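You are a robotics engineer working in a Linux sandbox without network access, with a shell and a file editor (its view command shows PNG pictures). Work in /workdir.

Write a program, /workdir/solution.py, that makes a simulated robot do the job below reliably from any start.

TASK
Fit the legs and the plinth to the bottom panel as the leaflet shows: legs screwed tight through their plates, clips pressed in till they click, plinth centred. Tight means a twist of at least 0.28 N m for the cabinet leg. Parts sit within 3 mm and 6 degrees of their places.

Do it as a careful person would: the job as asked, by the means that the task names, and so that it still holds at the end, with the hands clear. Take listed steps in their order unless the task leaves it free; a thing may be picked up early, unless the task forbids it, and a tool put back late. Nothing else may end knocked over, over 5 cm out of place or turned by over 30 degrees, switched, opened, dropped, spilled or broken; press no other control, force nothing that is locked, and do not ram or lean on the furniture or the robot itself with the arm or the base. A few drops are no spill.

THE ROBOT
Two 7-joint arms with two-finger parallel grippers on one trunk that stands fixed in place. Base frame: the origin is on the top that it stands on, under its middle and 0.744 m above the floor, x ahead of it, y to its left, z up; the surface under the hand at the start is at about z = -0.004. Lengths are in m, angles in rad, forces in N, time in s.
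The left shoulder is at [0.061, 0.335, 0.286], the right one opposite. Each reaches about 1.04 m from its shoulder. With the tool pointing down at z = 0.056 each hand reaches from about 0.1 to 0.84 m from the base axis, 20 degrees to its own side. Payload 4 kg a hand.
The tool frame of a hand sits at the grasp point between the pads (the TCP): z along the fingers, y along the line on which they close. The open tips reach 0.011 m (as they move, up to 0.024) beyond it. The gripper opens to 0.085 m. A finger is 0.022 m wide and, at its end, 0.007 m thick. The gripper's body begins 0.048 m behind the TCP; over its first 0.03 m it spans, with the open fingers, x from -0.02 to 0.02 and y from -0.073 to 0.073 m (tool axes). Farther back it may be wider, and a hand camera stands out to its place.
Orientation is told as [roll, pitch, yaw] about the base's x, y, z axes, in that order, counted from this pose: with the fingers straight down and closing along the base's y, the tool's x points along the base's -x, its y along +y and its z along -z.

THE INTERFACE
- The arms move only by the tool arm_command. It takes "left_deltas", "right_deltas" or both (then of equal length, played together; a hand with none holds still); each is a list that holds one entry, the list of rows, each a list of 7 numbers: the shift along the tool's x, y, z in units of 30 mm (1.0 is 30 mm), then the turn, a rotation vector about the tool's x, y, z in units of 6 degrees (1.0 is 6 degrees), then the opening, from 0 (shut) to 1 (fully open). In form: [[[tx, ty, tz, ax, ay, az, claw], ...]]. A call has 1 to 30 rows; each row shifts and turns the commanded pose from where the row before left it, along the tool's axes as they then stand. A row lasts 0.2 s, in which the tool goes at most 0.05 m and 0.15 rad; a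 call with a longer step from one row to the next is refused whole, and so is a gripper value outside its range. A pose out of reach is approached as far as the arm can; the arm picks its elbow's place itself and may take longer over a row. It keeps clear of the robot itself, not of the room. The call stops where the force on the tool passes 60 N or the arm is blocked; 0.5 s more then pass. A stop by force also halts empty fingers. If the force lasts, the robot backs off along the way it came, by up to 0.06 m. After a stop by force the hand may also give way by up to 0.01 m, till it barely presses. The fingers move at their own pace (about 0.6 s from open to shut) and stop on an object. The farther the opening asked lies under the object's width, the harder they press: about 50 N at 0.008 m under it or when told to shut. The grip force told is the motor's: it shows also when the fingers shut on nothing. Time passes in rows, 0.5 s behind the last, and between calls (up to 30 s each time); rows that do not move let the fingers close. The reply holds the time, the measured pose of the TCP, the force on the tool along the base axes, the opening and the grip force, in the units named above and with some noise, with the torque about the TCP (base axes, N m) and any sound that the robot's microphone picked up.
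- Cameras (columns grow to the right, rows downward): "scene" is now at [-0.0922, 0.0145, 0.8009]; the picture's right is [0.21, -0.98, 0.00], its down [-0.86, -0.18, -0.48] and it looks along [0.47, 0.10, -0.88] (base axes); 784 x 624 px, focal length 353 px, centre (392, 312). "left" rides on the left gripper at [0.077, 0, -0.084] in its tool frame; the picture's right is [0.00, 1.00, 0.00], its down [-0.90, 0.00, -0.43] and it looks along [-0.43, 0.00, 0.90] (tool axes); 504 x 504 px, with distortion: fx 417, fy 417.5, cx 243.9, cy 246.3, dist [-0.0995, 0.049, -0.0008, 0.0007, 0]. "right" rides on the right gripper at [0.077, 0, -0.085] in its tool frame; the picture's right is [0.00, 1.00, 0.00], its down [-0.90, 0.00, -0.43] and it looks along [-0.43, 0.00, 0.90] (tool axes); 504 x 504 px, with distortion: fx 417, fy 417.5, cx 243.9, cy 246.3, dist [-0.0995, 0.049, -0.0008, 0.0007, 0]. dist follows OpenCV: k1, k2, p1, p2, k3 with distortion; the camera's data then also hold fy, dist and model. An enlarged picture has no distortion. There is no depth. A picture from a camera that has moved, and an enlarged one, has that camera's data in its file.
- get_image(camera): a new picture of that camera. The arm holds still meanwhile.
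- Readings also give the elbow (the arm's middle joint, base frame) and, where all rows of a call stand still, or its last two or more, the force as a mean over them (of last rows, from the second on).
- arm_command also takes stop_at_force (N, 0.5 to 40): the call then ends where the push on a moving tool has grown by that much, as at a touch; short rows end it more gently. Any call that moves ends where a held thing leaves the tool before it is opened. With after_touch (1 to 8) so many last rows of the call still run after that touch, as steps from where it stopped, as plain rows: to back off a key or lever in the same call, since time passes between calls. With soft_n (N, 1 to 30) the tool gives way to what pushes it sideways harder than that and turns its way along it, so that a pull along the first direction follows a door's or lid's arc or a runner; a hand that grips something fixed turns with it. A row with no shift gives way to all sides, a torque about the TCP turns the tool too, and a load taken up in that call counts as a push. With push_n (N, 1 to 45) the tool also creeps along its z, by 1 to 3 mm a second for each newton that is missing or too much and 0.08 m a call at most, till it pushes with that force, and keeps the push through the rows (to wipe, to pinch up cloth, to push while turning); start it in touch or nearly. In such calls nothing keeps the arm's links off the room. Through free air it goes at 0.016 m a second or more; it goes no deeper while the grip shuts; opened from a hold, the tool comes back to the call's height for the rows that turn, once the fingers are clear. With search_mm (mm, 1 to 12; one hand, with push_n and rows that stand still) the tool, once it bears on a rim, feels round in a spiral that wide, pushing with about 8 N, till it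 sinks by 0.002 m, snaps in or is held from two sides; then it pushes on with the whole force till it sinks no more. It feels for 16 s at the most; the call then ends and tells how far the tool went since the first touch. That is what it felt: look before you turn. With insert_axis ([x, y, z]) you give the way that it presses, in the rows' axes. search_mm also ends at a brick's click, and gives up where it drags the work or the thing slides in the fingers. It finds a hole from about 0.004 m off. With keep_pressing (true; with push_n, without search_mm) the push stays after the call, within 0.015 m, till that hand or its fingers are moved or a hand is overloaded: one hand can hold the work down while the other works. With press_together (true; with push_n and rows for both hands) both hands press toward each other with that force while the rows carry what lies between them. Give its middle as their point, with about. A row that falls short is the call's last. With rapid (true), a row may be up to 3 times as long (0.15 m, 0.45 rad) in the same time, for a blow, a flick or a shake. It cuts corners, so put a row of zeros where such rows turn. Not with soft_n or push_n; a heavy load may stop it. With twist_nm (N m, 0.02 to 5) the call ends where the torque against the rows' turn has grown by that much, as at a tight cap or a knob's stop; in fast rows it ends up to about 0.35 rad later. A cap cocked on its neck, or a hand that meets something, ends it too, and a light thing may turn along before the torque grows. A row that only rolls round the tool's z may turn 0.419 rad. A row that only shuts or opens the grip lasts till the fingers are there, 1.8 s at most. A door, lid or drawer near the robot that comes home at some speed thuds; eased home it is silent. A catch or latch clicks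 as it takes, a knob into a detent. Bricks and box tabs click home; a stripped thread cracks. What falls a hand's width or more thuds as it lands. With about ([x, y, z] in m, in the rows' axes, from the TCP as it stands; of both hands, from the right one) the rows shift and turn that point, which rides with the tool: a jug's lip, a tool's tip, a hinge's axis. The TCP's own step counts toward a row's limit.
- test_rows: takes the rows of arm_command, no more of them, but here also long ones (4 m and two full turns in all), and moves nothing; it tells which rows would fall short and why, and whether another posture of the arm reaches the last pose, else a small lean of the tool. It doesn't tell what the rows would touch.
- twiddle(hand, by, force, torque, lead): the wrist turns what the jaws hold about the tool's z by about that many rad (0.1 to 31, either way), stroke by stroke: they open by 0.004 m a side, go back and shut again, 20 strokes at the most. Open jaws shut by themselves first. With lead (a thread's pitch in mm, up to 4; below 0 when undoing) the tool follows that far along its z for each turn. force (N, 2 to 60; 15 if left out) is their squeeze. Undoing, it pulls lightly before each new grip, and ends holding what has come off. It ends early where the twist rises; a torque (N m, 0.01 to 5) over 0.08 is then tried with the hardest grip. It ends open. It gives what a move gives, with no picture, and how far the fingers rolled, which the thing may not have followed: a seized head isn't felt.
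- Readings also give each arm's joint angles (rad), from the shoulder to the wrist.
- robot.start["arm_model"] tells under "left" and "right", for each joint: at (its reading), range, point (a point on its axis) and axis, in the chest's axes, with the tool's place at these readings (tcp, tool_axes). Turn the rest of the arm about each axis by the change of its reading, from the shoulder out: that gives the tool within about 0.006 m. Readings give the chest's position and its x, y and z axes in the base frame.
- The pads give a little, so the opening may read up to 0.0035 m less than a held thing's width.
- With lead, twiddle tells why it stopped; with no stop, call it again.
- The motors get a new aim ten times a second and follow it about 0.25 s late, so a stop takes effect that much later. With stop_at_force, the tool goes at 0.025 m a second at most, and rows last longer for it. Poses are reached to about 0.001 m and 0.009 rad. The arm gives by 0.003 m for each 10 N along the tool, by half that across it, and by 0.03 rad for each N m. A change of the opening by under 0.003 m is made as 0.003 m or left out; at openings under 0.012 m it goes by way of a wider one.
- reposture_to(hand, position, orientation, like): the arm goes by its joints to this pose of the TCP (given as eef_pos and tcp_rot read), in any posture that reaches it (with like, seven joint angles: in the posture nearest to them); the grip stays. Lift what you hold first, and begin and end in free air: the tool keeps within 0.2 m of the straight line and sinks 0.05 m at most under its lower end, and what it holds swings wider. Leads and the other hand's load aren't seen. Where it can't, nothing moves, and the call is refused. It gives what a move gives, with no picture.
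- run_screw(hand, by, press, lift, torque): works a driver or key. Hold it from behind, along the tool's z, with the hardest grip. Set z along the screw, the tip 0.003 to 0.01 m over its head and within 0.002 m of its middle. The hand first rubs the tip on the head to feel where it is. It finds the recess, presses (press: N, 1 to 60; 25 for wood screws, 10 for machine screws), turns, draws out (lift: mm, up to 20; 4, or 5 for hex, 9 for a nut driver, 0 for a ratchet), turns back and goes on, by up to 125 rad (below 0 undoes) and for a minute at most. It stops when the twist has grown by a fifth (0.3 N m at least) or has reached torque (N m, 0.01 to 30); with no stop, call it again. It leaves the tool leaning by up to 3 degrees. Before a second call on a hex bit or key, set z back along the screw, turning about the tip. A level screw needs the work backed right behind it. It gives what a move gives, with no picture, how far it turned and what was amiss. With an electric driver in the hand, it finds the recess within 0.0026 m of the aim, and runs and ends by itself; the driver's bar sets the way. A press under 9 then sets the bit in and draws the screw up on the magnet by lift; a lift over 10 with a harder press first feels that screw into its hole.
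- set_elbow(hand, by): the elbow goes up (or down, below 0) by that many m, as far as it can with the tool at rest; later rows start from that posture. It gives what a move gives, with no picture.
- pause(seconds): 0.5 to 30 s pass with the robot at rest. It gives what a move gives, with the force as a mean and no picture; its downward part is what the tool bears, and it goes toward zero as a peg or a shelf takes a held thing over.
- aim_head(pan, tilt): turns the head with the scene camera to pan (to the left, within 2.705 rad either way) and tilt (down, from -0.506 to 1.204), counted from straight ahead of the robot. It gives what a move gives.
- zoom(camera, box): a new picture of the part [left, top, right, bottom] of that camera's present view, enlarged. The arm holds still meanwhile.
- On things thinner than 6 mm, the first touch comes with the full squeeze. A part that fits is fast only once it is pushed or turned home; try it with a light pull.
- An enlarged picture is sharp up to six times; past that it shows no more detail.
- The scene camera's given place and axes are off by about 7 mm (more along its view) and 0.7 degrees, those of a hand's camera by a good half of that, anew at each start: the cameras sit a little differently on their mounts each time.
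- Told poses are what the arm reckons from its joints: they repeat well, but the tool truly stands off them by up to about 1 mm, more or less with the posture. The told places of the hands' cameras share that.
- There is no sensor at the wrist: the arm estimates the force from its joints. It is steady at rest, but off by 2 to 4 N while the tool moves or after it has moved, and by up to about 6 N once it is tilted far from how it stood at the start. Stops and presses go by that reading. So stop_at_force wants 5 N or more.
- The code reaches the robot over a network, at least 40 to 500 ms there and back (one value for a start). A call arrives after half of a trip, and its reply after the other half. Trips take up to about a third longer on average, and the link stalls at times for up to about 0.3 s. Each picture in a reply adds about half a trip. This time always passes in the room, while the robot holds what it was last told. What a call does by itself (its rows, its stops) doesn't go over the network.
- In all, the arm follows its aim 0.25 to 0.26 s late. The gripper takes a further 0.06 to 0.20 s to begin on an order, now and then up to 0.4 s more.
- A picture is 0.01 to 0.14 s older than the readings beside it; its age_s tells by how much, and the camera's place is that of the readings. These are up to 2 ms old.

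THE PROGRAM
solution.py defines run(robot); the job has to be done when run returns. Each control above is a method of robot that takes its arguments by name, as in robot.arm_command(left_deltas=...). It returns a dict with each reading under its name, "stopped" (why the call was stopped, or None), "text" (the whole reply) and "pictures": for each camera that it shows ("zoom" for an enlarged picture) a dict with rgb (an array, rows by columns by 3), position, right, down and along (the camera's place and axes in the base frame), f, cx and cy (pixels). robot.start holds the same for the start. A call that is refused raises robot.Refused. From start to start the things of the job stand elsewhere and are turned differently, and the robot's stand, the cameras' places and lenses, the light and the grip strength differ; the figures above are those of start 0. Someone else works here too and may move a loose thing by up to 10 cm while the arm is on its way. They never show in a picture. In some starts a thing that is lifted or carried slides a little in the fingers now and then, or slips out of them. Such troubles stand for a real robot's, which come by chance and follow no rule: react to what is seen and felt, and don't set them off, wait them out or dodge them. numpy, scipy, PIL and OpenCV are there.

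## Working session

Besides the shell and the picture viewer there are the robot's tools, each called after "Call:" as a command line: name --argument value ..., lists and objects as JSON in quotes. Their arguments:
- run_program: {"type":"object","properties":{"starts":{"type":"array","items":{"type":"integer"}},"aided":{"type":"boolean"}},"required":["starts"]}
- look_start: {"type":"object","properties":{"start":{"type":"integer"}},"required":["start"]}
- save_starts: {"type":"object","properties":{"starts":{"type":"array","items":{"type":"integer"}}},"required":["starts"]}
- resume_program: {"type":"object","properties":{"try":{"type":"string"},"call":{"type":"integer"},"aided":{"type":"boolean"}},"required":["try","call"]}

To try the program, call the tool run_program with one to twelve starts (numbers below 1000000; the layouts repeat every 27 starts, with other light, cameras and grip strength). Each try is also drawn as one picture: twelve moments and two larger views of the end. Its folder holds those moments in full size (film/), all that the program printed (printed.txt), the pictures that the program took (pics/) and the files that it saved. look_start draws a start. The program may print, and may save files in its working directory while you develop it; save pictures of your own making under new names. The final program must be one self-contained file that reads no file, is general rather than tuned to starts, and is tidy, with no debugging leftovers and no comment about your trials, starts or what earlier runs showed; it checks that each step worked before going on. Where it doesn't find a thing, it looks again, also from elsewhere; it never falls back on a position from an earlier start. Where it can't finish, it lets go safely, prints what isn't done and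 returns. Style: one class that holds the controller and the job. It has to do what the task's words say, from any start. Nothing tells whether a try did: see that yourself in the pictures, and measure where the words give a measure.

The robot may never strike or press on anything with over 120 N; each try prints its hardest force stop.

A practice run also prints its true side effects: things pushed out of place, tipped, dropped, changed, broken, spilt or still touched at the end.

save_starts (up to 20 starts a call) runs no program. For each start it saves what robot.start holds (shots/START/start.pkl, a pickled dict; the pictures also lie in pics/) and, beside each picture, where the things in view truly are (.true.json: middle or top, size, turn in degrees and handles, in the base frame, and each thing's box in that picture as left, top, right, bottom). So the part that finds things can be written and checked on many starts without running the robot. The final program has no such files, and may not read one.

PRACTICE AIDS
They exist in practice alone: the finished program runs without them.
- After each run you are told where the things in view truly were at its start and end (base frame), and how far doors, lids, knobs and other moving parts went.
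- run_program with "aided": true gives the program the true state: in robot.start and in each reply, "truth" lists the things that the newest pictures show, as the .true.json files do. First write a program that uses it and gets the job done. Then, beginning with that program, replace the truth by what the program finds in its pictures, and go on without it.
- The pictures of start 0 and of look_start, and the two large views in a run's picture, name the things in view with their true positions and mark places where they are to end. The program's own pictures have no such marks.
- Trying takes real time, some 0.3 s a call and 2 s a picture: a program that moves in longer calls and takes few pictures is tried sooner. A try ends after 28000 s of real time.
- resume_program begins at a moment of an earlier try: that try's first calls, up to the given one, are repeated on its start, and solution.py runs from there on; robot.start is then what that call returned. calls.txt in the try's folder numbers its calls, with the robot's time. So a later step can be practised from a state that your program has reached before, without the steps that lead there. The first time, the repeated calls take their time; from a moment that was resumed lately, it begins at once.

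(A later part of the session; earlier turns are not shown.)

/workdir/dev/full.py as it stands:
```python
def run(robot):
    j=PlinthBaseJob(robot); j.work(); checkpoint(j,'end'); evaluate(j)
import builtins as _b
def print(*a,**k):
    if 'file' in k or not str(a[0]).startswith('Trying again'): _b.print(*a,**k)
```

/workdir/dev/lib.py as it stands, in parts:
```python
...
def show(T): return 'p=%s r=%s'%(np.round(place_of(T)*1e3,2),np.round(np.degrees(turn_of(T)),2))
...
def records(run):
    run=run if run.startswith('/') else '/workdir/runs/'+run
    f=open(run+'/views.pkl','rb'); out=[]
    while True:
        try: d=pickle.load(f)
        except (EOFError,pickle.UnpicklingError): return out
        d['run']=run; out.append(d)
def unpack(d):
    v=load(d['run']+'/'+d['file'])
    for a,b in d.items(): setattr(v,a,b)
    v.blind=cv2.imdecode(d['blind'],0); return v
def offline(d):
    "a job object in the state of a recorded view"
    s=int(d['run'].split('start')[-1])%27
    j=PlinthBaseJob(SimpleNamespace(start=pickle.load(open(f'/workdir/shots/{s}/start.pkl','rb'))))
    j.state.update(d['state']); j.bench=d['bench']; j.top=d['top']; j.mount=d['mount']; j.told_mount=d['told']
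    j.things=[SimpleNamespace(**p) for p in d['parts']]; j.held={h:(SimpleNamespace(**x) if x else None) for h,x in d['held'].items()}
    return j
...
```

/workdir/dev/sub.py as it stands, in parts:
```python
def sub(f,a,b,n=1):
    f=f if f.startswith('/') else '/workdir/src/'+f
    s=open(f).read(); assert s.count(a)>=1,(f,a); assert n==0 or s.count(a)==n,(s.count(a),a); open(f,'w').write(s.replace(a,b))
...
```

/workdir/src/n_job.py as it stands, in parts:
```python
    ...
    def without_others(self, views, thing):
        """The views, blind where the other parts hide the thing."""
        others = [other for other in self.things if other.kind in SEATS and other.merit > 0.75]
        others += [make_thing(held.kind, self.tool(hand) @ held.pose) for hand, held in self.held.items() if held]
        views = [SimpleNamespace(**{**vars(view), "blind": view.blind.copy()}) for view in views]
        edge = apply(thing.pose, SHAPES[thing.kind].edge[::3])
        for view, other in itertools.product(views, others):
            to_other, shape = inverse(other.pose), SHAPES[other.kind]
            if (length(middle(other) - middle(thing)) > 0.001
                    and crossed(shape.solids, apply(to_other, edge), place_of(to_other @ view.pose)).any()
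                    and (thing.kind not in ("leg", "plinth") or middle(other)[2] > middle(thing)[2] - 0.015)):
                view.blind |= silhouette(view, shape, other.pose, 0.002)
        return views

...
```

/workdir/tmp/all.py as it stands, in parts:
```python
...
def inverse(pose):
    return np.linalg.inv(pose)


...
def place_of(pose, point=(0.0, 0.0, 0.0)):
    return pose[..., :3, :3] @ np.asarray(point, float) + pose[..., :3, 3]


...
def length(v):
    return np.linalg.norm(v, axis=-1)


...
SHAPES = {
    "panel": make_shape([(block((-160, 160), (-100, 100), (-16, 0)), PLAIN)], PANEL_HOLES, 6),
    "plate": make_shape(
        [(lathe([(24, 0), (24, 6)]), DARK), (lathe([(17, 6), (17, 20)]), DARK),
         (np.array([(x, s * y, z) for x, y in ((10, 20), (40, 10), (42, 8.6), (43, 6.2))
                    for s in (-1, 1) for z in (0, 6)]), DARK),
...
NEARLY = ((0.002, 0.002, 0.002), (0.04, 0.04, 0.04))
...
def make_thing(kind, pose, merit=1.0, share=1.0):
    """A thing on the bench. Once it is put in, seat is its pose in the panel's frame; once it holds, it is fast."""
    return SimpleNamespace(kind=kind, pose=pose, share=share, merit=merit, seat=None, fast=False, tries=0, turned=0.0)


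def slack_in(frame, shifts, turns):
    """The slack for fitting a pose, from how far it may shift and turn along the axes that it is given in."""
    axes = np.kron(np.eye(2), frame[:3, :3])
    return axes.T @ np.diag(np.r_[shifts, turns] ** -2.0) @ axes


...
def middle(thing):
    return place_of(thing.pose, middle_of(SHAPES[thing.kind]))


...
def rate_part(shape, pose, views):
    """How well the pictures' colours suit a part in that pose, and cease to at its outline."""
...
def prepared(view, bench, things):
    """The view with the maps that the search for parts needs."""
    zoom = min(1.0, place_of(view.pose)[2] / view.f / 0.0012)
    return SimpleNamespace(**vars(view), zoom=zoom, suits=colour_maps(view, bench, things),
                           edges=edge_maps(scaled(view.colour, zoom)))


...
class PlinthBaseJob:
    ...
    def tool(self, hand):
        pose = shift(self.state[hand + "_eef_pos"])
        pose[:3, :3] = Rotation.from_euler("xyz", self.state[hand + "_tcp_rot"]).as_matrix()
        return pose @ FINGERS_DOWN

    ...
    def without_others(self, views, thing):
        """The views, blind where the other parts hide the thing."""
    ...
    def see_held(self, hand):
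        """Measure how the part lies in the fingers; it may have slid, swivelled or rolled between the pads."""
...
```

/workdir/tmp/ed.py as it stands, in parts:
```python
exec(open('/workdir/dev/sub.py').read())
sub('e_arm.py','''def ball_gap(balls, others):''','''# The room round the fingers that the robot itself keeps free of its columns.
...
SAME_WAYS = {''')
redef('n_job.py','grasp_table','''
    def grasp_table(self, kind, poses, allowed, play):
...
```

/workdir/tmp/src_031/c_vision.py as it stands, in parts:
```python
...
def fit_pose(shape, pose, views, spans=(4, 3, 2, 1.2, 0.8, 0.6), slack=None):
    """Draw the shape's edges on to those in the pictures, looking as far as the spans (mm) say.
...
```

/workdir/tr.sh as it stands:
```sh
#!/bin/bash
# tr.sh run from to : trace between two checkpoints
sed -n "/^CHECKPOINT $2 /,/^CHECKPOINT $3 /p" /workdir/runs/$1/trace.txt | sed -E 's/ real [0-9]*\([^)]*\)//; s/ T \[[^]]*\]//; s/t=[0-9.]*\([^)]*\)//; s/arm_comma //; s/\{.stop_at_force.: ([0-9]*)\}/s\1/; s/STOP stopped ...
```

View /workdir/tmp/a.png

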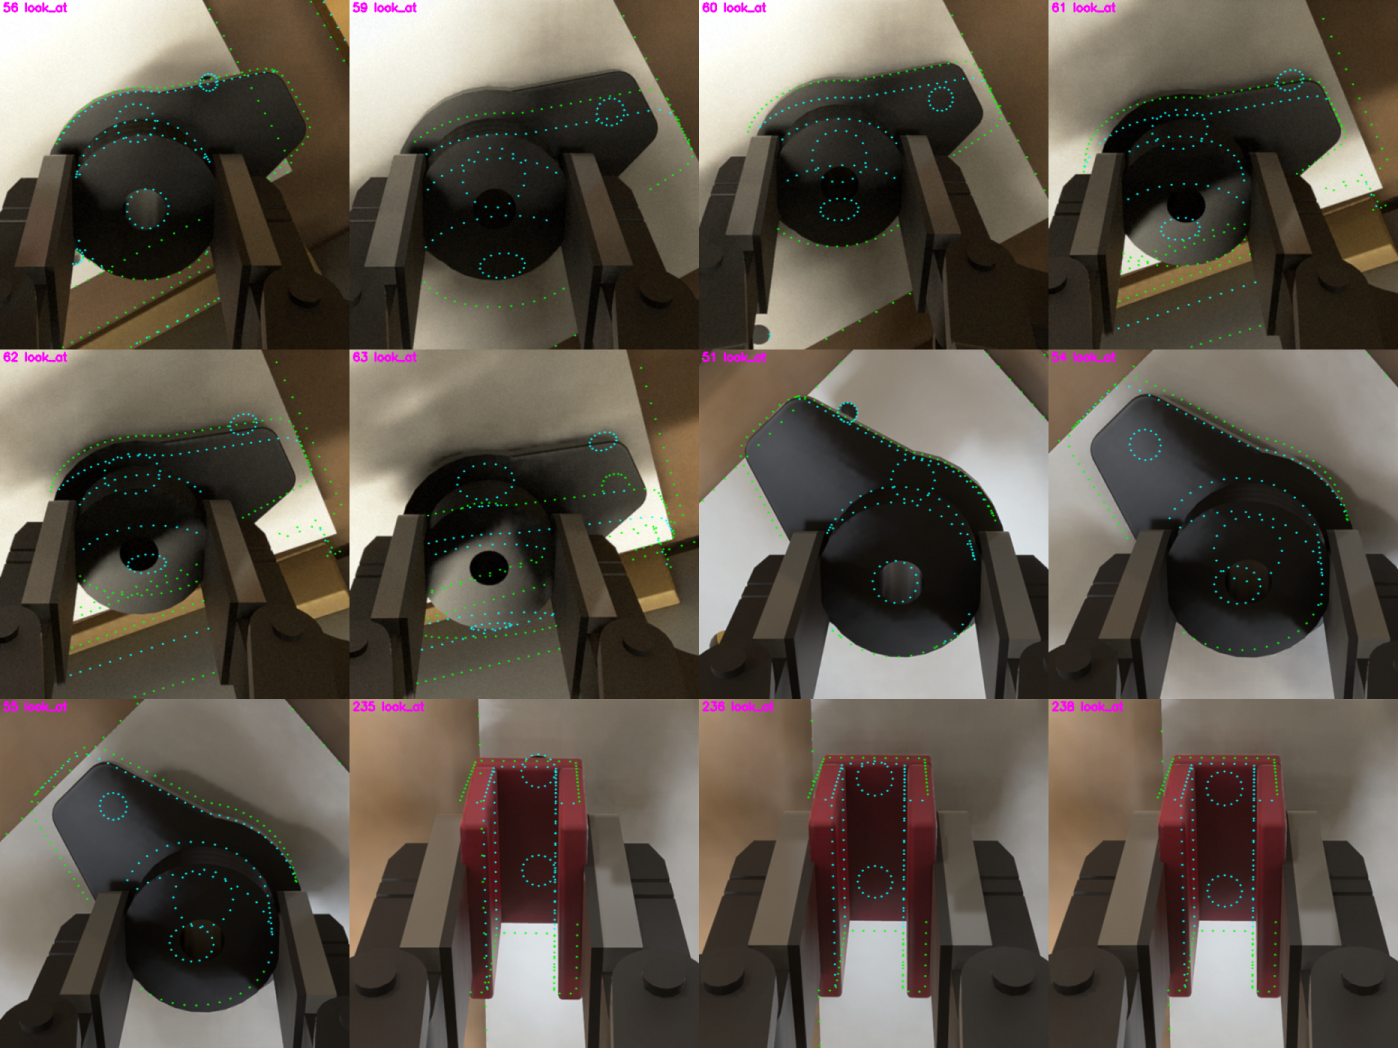

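```bash
cd /workdir && cat dev/t45.py; sed -n '/^def fit_pose/,$p' src/c_vision.py | head -62; cat > dev/t53.py <<'EOF'
exec(open('dev/lib.py').read()); log=print
for run,n in (('031_start36',59),('031_start30',54),('031_start30',236)):
    d=records(run)[n]; j=offline(d); h=d['camera']; H=j.held[h]; part=make_thing(H.kind,j.tool(h)@H.pose)
    v0=unpack(d); views=j.without_others([v0],part); maps=[prepared(v,j.bench,[*j.things,part]) for v in views]
    pose,share=fit_pose(SHAPES[H.kind],part.pose,views,(3,2,1.5,1.5),slack_in(part.pose,*NEARLY))
    print(run,n,'blind %.2f %.2f'%((v0.blind>0).mean(),(views[0].blind>0).mean()),show(inverse(part.pose)@pose),share,rate_part(SHAPES[H.kind],pose,maps),'centring',place_of(H.pose@H.grasp)*1e3)
    j.look_at=lambda *a:v0; j.see_held(h)
EOF
export OMP_NUM_THREADS=1; python3 dev/t53.py
```

```text
# in-hand fits: edge share alone against share + colour
exec(open('dev/lib.py').read()); log=lambda *a:None
runs=[os.path.basename(r) for r in sorted(glob.glob('runs/025_start*'))]
for run in runs[int(sys.argv[1])::2]:
    R=records(run); n=0
    for k,d in enumerate(R[:-1]):
        h=d['camera']
        if d['why']!='look_at' or not d['held'].get(h) or d['held'][h]['kind']=='plinth': continue
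        j=offline(d); held=j.held[h]; tool=j.tool(h); S=SHAPES[held.kind]
        part=make_thing(held.kind, tool @ shift(-place_of(held.pose @ held.grasp) * Y) @ held.pose)
        views=[prepared(v,j.bench,j.things+[part]) for v in j.without_others([unpack(d)],part)]
        nudges=np.vstack([np.eye(4)[None],tool@SLIPS@inverse(tool)])
        if held.kind=='plate': nudges=np.vstack([nudges,part.pose@SPINS@inverse(part.pose)])
        F=[fit_pose(S,g,views,(3,2,1.5,1.5),slack_in(g,*NEARLY)) for g in nudges@part.pose]
        sh=np.array([f[1] for f in F]); ra=np.array([rate_part(S,f[0],views) for f in F]); mv=np.array([length(apply(f[0],S.skin)-apply(F[0][0],S.skin)).mean() for f in F])
        a=(sh-3*mv-0.02*(mv>0)).argmax(); b=(sh+0.5*ra-3*mv-0.02*(mv>0)).argmax(); n+=1
        if max(mv[a],mv[b])>0.0015: print(run[9:],k,held.kind,'was %.2f'%held.share,'| %.2f %.2f'%(sh[0],ra[0]),*['| %.1f %.2f %.2f'%(mv[i]*1e3,sh[i],ra[i]) for i in ([a,b] if a!=b else [a])],flush=True)
def fit_pose(shape, pose, views, spans=(4, 3, 2, 1.2, 0.8, 0.6), slack=None):
    """Draw the shape's edges on to those in the pictures, looking as far as the spans (mm) say.

    slack is the 6x6 stiffness that ties the pose (shift and turn in its own frame) to the first guess.
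    Returns the pose and the share of the edges that were found in place.
    """
    guess = pose
    slack = np.diag([0.02 ** -2] * 3 + [0.4 ** -2] * 3) if slack is None else slack
    share = 0.0
    for span in np.array(spans) * 1e-3:
        off = inverse(guess) @ pose
        matrix, vector = slack.copy(), -slack @ np.r_[place_of(off), turn_of(off)]
        found = total = 0.0
        for view in views:
            index, pixels, normals, outline = drawn_edges(shape, pose, view)
            if len(index) < 8:
                continue
            points = shape.edge[index]
            scale = view.f / length(apply(pose, points) - place_of(view.pose)).mean()
            reach = max(span * scale, 2.5)
            offset, contrast = find_edges(view.soft, pixels, normals, reach)
            worth = np.where(outline, 1.0, 0.5)
            window = reach * (0.4 + 250 * max(span - 0.003, 0))
            trust = contrast ** 2 / (contrast ** 2 + 0.04 ** 2) / (1 + (offset / window) ** 2) ** 2
            moves = [np.broadcast_to(axis, points.shape) for axis in np.eye(3)] + [np.cross(axis, points) for axis in np.eye(3)]
            slopes = np.stack([((project(view, apply(pose, points + 1e-5 * move)) - pixels) * normals).sum(1) * 1e5
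                               for move in moves], 1)
            weighted = slopes.T * worth * trust / reach ** 2
            matrix += weighted @ slopes
            vector += weighted @ offset
            found, total = found + worth @ trust, total + worth.sum()
        if total == 0:
            return guess, 0.0
        step = np.linalg.solve(matrix, vector)
        pose, share = pose @ shift(step[:3]) @ turn(step[3:]), found / max(total, 40)
    return pose, share


def scaled(image, zoom):
    return cv2.resize(image, None, fx=zoom, fy=zoom, interpolation=cv2.INTER_AREA)


def edge_maps(image):
    """For eight directions, how near each pixel is to an edge across it."""
    image = (image - 0.8 * cv2.GaussianBlur(image, (0, 0), 2)) * np.float32([1.3, 2.2, 1.6])
    across, down = (cv2.Sobel(image, cv2.CV_32F, k, 1 - k, scale=0.25) for k in (1, 0))
    cosine, sine = (across ** 2 - down ** 2).sum(2), (2 * across * down).sum(2)
    power = np.hypot(cosine, sine) + 1e-9
    maps = []
    for angle in np.arange(8) * np.pi / 4:
        agree = ((cosine * np.cos(angle) + sine * np.sin(angle)) / power).clip(0) ** 2
        spread = cv2.dilate((agree * power / (power + 0.12 ** 2)).astype(np.float32), np.ones((3, 3)))
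        maps.append(cv2.GaussianBlur(spread, (0, 0), 0.8))
    return np.array(maps)


def score_shifts(maps, zoom, view, points, layers, shifts):
    """For each shift of the points, the mean of the maps' values under them."""
    pixels = (project(view, points.astype(np.float32) + shifts[:, None].astype(np.float32)) + 0.5) * zoom
    column, row = np.moveaxis(pixels.astype(int), -1, 0)
    return maps[layers, row.clip(0, maps.shape[1] - 1), column.clip(0, maps.shape[2] - 1)].mean(1)

031_start36 59 blind 0.29 0.29 p=[-0.79 -0.08 -0.45] r=[-0.01 -0.03 -0.12] 0.7260201404872653 0.5472104 centring [0.9903 1.3074 0.1111]
in hand p=[ 1.25  2.9  13.41] r=[14.81 -8.66  1.25] 0.24
031_start30 54 blind 0.24 0.24 p=[-0.47 -0.6   0.26] r=[ 0.25 -0.17 -0.  ] 0.6666782793938533 0.20254657 centring [ 2.6171 -1.4817 -1.2279]
in hand p=[ 4.74 -2.93  6.6 ] r=[-12.36 -12.12   0.03] 0.33
031_start30 236 blind 0.43 0.43 p=[ 0.59 -0.42 -0.26] r=[ 0.22 -0.16  0.16] 0.7187143964570573 0.858882 centring [ 2.0376 -1.1332  3.2557]
in hand p=[-12.31   0.2    1.55] r=[-0.02  0.15 -0.08] 0.17
```

```bash
cd /workdir && python3 - <<'EOF'
exec(open('dev/sub.py').read())
sub('n_job.py','length(middle(other) - middle(thing)) > 0.001','length(middle(other) - middle(thing)) > 0.012')
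EOF
export OMP_NUM_THREADS=1; python3 dev/t53.py | grep "in hand"; ./tr.sh 031_start34 670 685 | tail -16; ./tr.sh 030_start59 669 684 | tail -15; ./tr.sh 031_start30 779 800 | tail -16 | cut -c1-100;  ./tr.sh 031_start30 934 977 | grep -A9 "^pick plan" | cut -c1-100
```

```text
in hand p=[ 0.28 -0.65 -0.29] r=[ 0.09  0.19 -0.22] 0.73
in hand p=[0.65 0.19 0.77] r=[-0.16 -0.21 -0.08] 0.68
in hand p=[ 0.55  0.63 -0.36] r=[ 0.09 -0.44  0.1 ] 0.72
view 175 left scan
seen clip p=(678.2 520.7 1.7) r=(65.8 -76.7 -76.5) 0.71 1.19 moved [ 0.0378 -0.9168 -2.0885]
pick plan left 1.8 of 2.3 w34 [0. 0. 0.] p=(-0.0 -12.2 33.1) r=(23.5 -23.5 87.8)
#677  l p [0.6538 0.5338 0.1549] F [-1.4 1.6 -0.5] w 0.0481 0.0   
view 176 left look_at
before grasp p=(0.0 -0.0 0.8) r=(-0.0 0.0 0.0) 0.81
#680  l p [0.6457 0.526 0.0484] F [-0.5 0.6 0.7] w 0.0481 0.1   
view 177 left look_at
before grasp p=(-0.2 -0.0 0.8) r=(0.0 -0.2 -0.0) 0.76
#682  l p [0.6436 0.5255 0.0131] F [-1.0 1.3 0.9] w 0.0481 0.1 s9  
#683  l p [0.6439 0.526 0.0131] F [-0.4 1.4 0.8] w 0.0 49.5   
FAIL pick the fingers did not close on the part
FAIL advance the fingers did not close on the part
#684  l p [0.6439 0.526 0.0131] F [-0.5 1.5 1.0] w 0.0081 0.0   
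#685  l p [0.6438 0.5251 0.0869] F [0.1 1.1 1.1] w 0.0081 0.1   
CHECKPOINT 685 clip
seen clip p=(274.5 612.3 1.4) r=(65.6 83.4 80.5) 0.62 0.95 moved [0.2868 0.3286 0.855 ]
pick plan left 7.4 of 16.4 w34 [-0.25 -0.    0.25] p=(0.0 18.1 1.6) r=(-90.7 90.7 52.4)
#676  l p [0.2721 0.5923 0.1375] F [1.7 1.3 1.2] w 0.044 0.1   
view 10 left look_at
before grasp p=(0.5 -0.1 -0.7) r=(0.0 0.2 -0.0) 0.79
#679  l p [0.2763 0.6183 0.0539] F [3.5 0.3 0.0] w 0.044 0.1   
view 11 left look_at
before grasp p=(0.2 -0.1 -1.0) r=(0.0 0.1 -0.0) 0.71
#681  l p [0.277 0.6162 0.0193] F [1.1 1.1 2.0] w 0.044 0.0 s9  
#682  l p [0.2766 0.6161 0.0198] F [2.5 1.2 0.6] w 0.0396 50.4   
FAIL pick the fingers did not close on the part
FAIL advance the fingers did not close on the part
#683  l p [0.2766 0.6162 0.0198] F [2.5 1.2 0.7] w 0.0467 0.0   
#684  l p [0.2766 0.6206 0.0952] F [3.1 2.2 -0.2] w 0.0467 0.1   
CHECKPOINT 684 clip
before grasp p=(-0.2 0.0 -0.0) r=(-0.0 -0.1 0.0) 0.88
#791  r p [0.0802 0.0702 0.056] F [-4.2 1.4 1.1] w 0.048 0.1   
view 212 right look_at
before grasp p=(-0.2 0.0 -0.2) r=(-0.0 -0.1 0.0) 0.80
#793  r p [0.0787 0.0696 0.0208] F [-1.0 1.5 2.3] w 0.048 0.0 s9  
#794  r p [0.0798 0.0692 0.0209] F [-2.4 1.2 1.4] w 0.034 40.2   
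#795  r p [0.0788 0.0693 0.1014] F [-1.5 2.8 -1.3] w 0.034 40.0   
CHECKPOINT 795 clip
view 213 right look_at
in hand p=(-0.0 -0.2 -0.4) r=(-0.5 0.3 -0.5) 0.92
deliver inf 6.0516662913114665 None
FAIL set_down stopped (right hand): the held thing left the tool
FAIL deliver stopped (right hand): the held thing left the tool
FAIL advance stopped (right hand): the held thing left the tool
#800  r p [0.5072 0.341 0.1064] F [-2.5 2.4 1.1] w 0.0 32.0   
CHECKPOINT 800 clip
pick plan right 1.7 of 2.7 w34 [0. 0. 0.] p=(-0.0 -12.2 33.1) r=(23.5 -23.5 87.8)
#942  r p [0.232 0.0467 0.0943] F [-1.4 1.6 -1.0] w 0.048 0.0   
view 260 right look_at
before grasp p=(-1.1 0.0 0.3) r=(0.0 0.1 -0.0) 0.77
#947  r p [0.4971 0.4568 0.0519] F [-1.4 1.7 2.6] w 0.048 0.0   
view 261 right look_at
before grasp p=(-1.1 0.0 0.4) r=(0.0 0.2 -0.0) 0.78
#949  r p [0.4969 0.4566 0.0163] F [-0.4 2.2 3.4] w 0.048 0.0 s9  
#950  r p [0.4968 0.4567 0.0163] F [-0.4 2.2 3.6] w 0.034 39.3   
#951  r p [0.496 0.4574 0.0955] F [-2.1 2.8 2.7] w 0.034 39.6   
--
pick plan right 1.8 of 8.3 w34 [0. 0. 0.] p=(0.0 17.4 12.0) r=(-69.3 69.3 69.3)
#966  r p [0.1327 0.085 0.1573] F [-1.2 2.2 0.7] w 0.0484 0.0   
view 266 right look_at
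before grasp p=(0.0 0.1 -0.5) r=(-0.0 0.6 0.1) 0.30
#970  r p [0.1802 0.0972 0.0582] F [-0.8 0.1 -0.8] w 0.0484 0.2   
view 267 right look_at
before grasp p=(-0.0 0.1 -0.6) r=(-0.1 0.6 0.1) 0.32
#972  r p [0.1799 0.093 0.0247] F [-1.6 1.2 0.2] w 0.0484 0.1 s9  
#973  r p [0.1799 0.0931 0.0251] F [-1.9 1.1 0.7] w 0.0348 39.5   
#974  r p [0.1796 0.0933 0.1049] F [-1.2 2.8 -1.4] w 0.0 27.7  STOP the held thing left the tool
```

```bash
cd /workdir && ls && cat build.sh && wc -l src/*.py dev/trace.py dev/full.py && free -m && ls runs | tail -12
```

```text
__pycache__
build.sh
dev
ee.sh
ev.sh
ins.sh
pics
runs
shots
solution.py
src
start0
tmp
tools_montage.py
tr.sh
#!/bin/bash
# usage: build.sh [extra dev files...]
cd /workdir; cat src/*.py "$@" > solution.py; python3 -m py_compile solution.py
    73 src/a_geom.py
   127 src/b_shapes.py
   170 src/c_vision.py
   171 src/d_room.py
   108 src/e_arm.py
   298 src/f_find.py
   102 src/g_grasps.py
   425 src/m_robot.py
   852 src/n_job.py
    67 dev/trace.py
     5 dev/full.py
  2398 total
               total        used        free      shared  buff/cache   available
Mem:            3984         343        3620          13         260        3640
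Swap:              0           0           0
027_start44
028_start44
029_start48
030_start59
031_start27
031_start30
031_start34
031_start36
031_start49
031_start50
031_start51
031_start53
```

```bash
cd /workdir && cat dev/trace.py dev/full.py && cat ev.sh ee.sh
```

```text
# ======== dev tracing
import time as _time, pickle as _pickle
np.set_printoptions(precision=4,suppress=True,linewidth=170)
def show(T): return 'p=(%.1f %.1f %.1f) r=(%.1f %.1f %.1f)'%(*place_of(T)*1e3,*np.degrees(turn_of(T)))
_LOG=open('trace.txt','w',buffering=1); _T0=_time.time(); _VIEWS=open('views.pkl','wb'); _N=[0]
def log(*a): print(*a,file=_LOG)
_call=PlinthBaseJob.call
def _traced(self,name,**k):
    t=_time.time(); c0=self.state.get('clock')
    h=k.get('hand') or ('left' if 'left_deltas' in k else 'right' if 'right_deltas' in k else None)
    q0=self.posture(h) if h else None
    try: r=_call(self,name,**k)
    except RuntimeError as e: log('   REFUSED',name,e,{a:np.round(b,3) if isinstance(b,list) else b for a,b in k.items() if 'deltas' not in a}); raise
    _N[0]+=1
    if h and name!='test_rows':
        extra={a:b for a,b in k.items() if 'deltas' not in a and a not in('hand','position','orientation','like')}
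        if 'like' in k: extra='dq %.2f off %.2f q %s'%(np.abs(q0-k['like']).max(),np.abs(self.posture(h)-k['like']).max(),np.round(self.posture(h),2))
        news={a:b for a,b in r.items() if not a.startswith(('left','right','chest','head','hardest','stops so')) and a not in('text','pictures','truth','clock','stopped')}
        log('   #%d t=%.1f(+%.1f) real %.0f(+%.1f)'%(_N[0],r['clock'],r['clock']-c0,_time.time()-_T0,_time.time()-t),name[:9],h[0],'p',r[h+'_eef_pos'],'F',r[h+'_force'],'T',r[h+'_wrist_torque'],'w',r[h+'_opening'],r[h+'_grasp_force'],extra or '',('STOP '+r['stopped']) if r['stopped'] else '',news or '')
    return r
PlinthBaseJob.call=_traced
_look=PlinthBaseJob.look; _NV=[0]
def _tlook(self,camera,*a,**k):
    v=_look(self,camera,*a,**k); import sys,glob
    v.n=_NV[0]; _NV[0]+=1
    d={a:b for a,b in vars(v).items() if a not in('colour','rgb','blind','soft')}
    d.update(blind=cv2.imencode('.png',v.blind)[1],file=max(glob.glob('pics/*_zoom.png'),key=lambda f:int(f[5:].split('_')[0])),camera=camera,why=[n for n in (sys._getframe(i).f_code.co_name for i in (1,2,3,4)) if n not in('_l2','_tlook','<listcomp>','<genexpr>')][0],truth=self.state.get('truth'),
             state={a:b for a,b in self.state.items() if a.startswith(('left_','right_','clock'))},bench=self.bench,top=self.top,mount=dict(self.mount),told=dict(self.told_mount),
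             parts=[dict(vars(p)) for p in self.things],held={h:(dict(vars(x)) if x else None) for h,x in self.held.items()})
    _pickle.dump(d,_VIEWS); _VIEWS.flush()
    log('   view',v.n,camera,d['why'],d['file'])
    return v
PlinthBaseJob.look=_tlook
def _watch(name):
    f=getattr(PlinthBaseJob,name)
    def g(self,*a,**k):
        t=_time.process_time(); log('>',name,*[np.round(x,3) if isinstance(x,np.ndarray) and x.ndim==1 else (x.kind,np.round(place_of(x.pose),3)) if hasattr(x,'kind') else x if isinstance(x,(str,int,float)) else '' for x in a])
        try: return f(self,*a,**k)
        except RuntimeError as e: log('FAIL',name,e); raise
    setattr(PlinthBaseJob,name,g)
for _n in ('scan','make_room','inspect','pick','set_down','tighten','insert','press','centre','review','search','recover','plan_pick','advance','deliver','hand_over','stand_clear','shift_panel'):
    if hasattr(PlinthBaseJob,_n): _watch(_n)
def checkpoint(j,tag=''):
    d={a:b for a,b in vars(j).items() if a not in('robot','field','first','state')}
    d['first']={c:SimpleNamespace(pose=v.pose,f=v.f,centre=v.centre,size=v.size) for c,v in j.first.items()}
    d['state']={a:b for a,b in j.state.items() if a!='pictures'}; d['heights']=cv2.imencode('.png',(j.heights*1e4).astype(np.uint16))[1]
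    _pickle.dump(d,open('ck_%d.pkl'%_N[0],'wb')); log('CHECKPOINT',_N[0],tag)
def restore(robot,run,n):
    j=PlinthBaseJob.__new__(PlinthBaseJob); vars(j).update(_pickle.load(open('/workdir/runs/%s/ck_%d.pkl'%(run,n),'rb')))
    j.heights=cv2.imdecode(j.heights,-1).astype(np.float32)*1e-4
    j.robot=robot; j.state.update(robot.start); j.map_obstacles(); _N[0]=n
    return j
def evaluate(j):
    tr=j.state.get('truth')
    if not tr: return
    P=[t for t in tr if t['name']=='bottom panel']
    if not P: return print('EVAL no panel in view')
    P=P[0]; T=shift(P['centre'])@turn(Z,np.radians(P['yaw']))@shift(0.008*Z)
    if T[:3,0]@j.panel.pose[:3,0]<0: T=T@turn(Z,np.pi)
    out=''
    for name,kind in (('leg plate','plate'),('cabinet leg','leg'),('plinth clip','clip'),('plinth board','plinth')):
        C=np.array([t['centre'] for t in tr if t['name']==name] or [(9,9,9)]); C=apply(inverse(T),C)
        E=np.array([min(C-place_of(s,middle_of(SHAPES[kind])),key=length) for s in SEATS[kind]])*1e3
        out+=' %s xy%.1f z%.0f'%(kind,length(E[:,:2]).max(),np.abs(E[:,2]).max())
    print('EVAL',out); log('EVAL',out)
def run(robot):
    j=PlinthBaseJob(robot); j.work(); checkpoint(j,'end'); evaluate(j)
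import builtins as _b
def print(*a,**k):
    if 'file' in k or not str(a[0]).startswith('Trying again'): _b.print(*a,**k)
#!/bin/bash
# one line per step of a run
grep -h "^CHECKPOINT\|^pick plan\|^deliver\|^FAIL advance\|^FAIL recover\|^> set_down\|^> hand_over\|^> insert\|^> tighten\|^> press\|^> centre\|^> search\|^> review\|^> inspect\|^seen\|^off\|^twist\|^EVAL\|^> nudge\|^> shift" $(ls -d /workdir/runs/$1 | head -1)/trace.txt | sed -E "s/^> inspect \('([a-z]*)', array\(\[ *([-0-9.]*) *, *([-0-9.]*).*/@\2,\3/; s/^seen [a-z]* p=\([^)]*\) r=\([^)]*\) ([0-9.]*) ([-0-9.]*).*/\1\/\2/; s/^pick plan (.)[a-z]* ([0-9.]*) of ([0-9.]*).*/pick \1 \2\/\3/; s/^deliver ([0-9inf]*)[.0-9]* ([0-9inf]*)[.0-9]* ([0-9None]*).*/[\1 \2 \3]/; s/^off p=\(([^)]*)\).*/(\1)/; s/^twist ([0-9.]* [a-z]* [0-9.]*).*/\1/; s/^> ([a-z_]*).*/\1/; s/^FAIL [a-z]* /!! /; s/^CHECKPOINT ([0-9]*) (.*)/#\1 \2/" | cut -c1-60 | paste -sd' ' | sed 's/ #/\n/g'
#!/bin/bash
# mishaps of runs, with repeats folded
for r in "$@"; do echo "== $r"; ./ev.sh $r | grep '!!' | awk '{n=$1; k=$2; s=$0; sub(/.*!! /,"",s); s=k": "substr(s,1,50); if(!(s in c)) o[++m]=s; c[s]++; if(c[s]<=6) at[s]=at[s]" "n} END{for(i=1;i<=m;i++) print c[o[i]]"x",o[i],"@"at[o[i]]}'; done
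```

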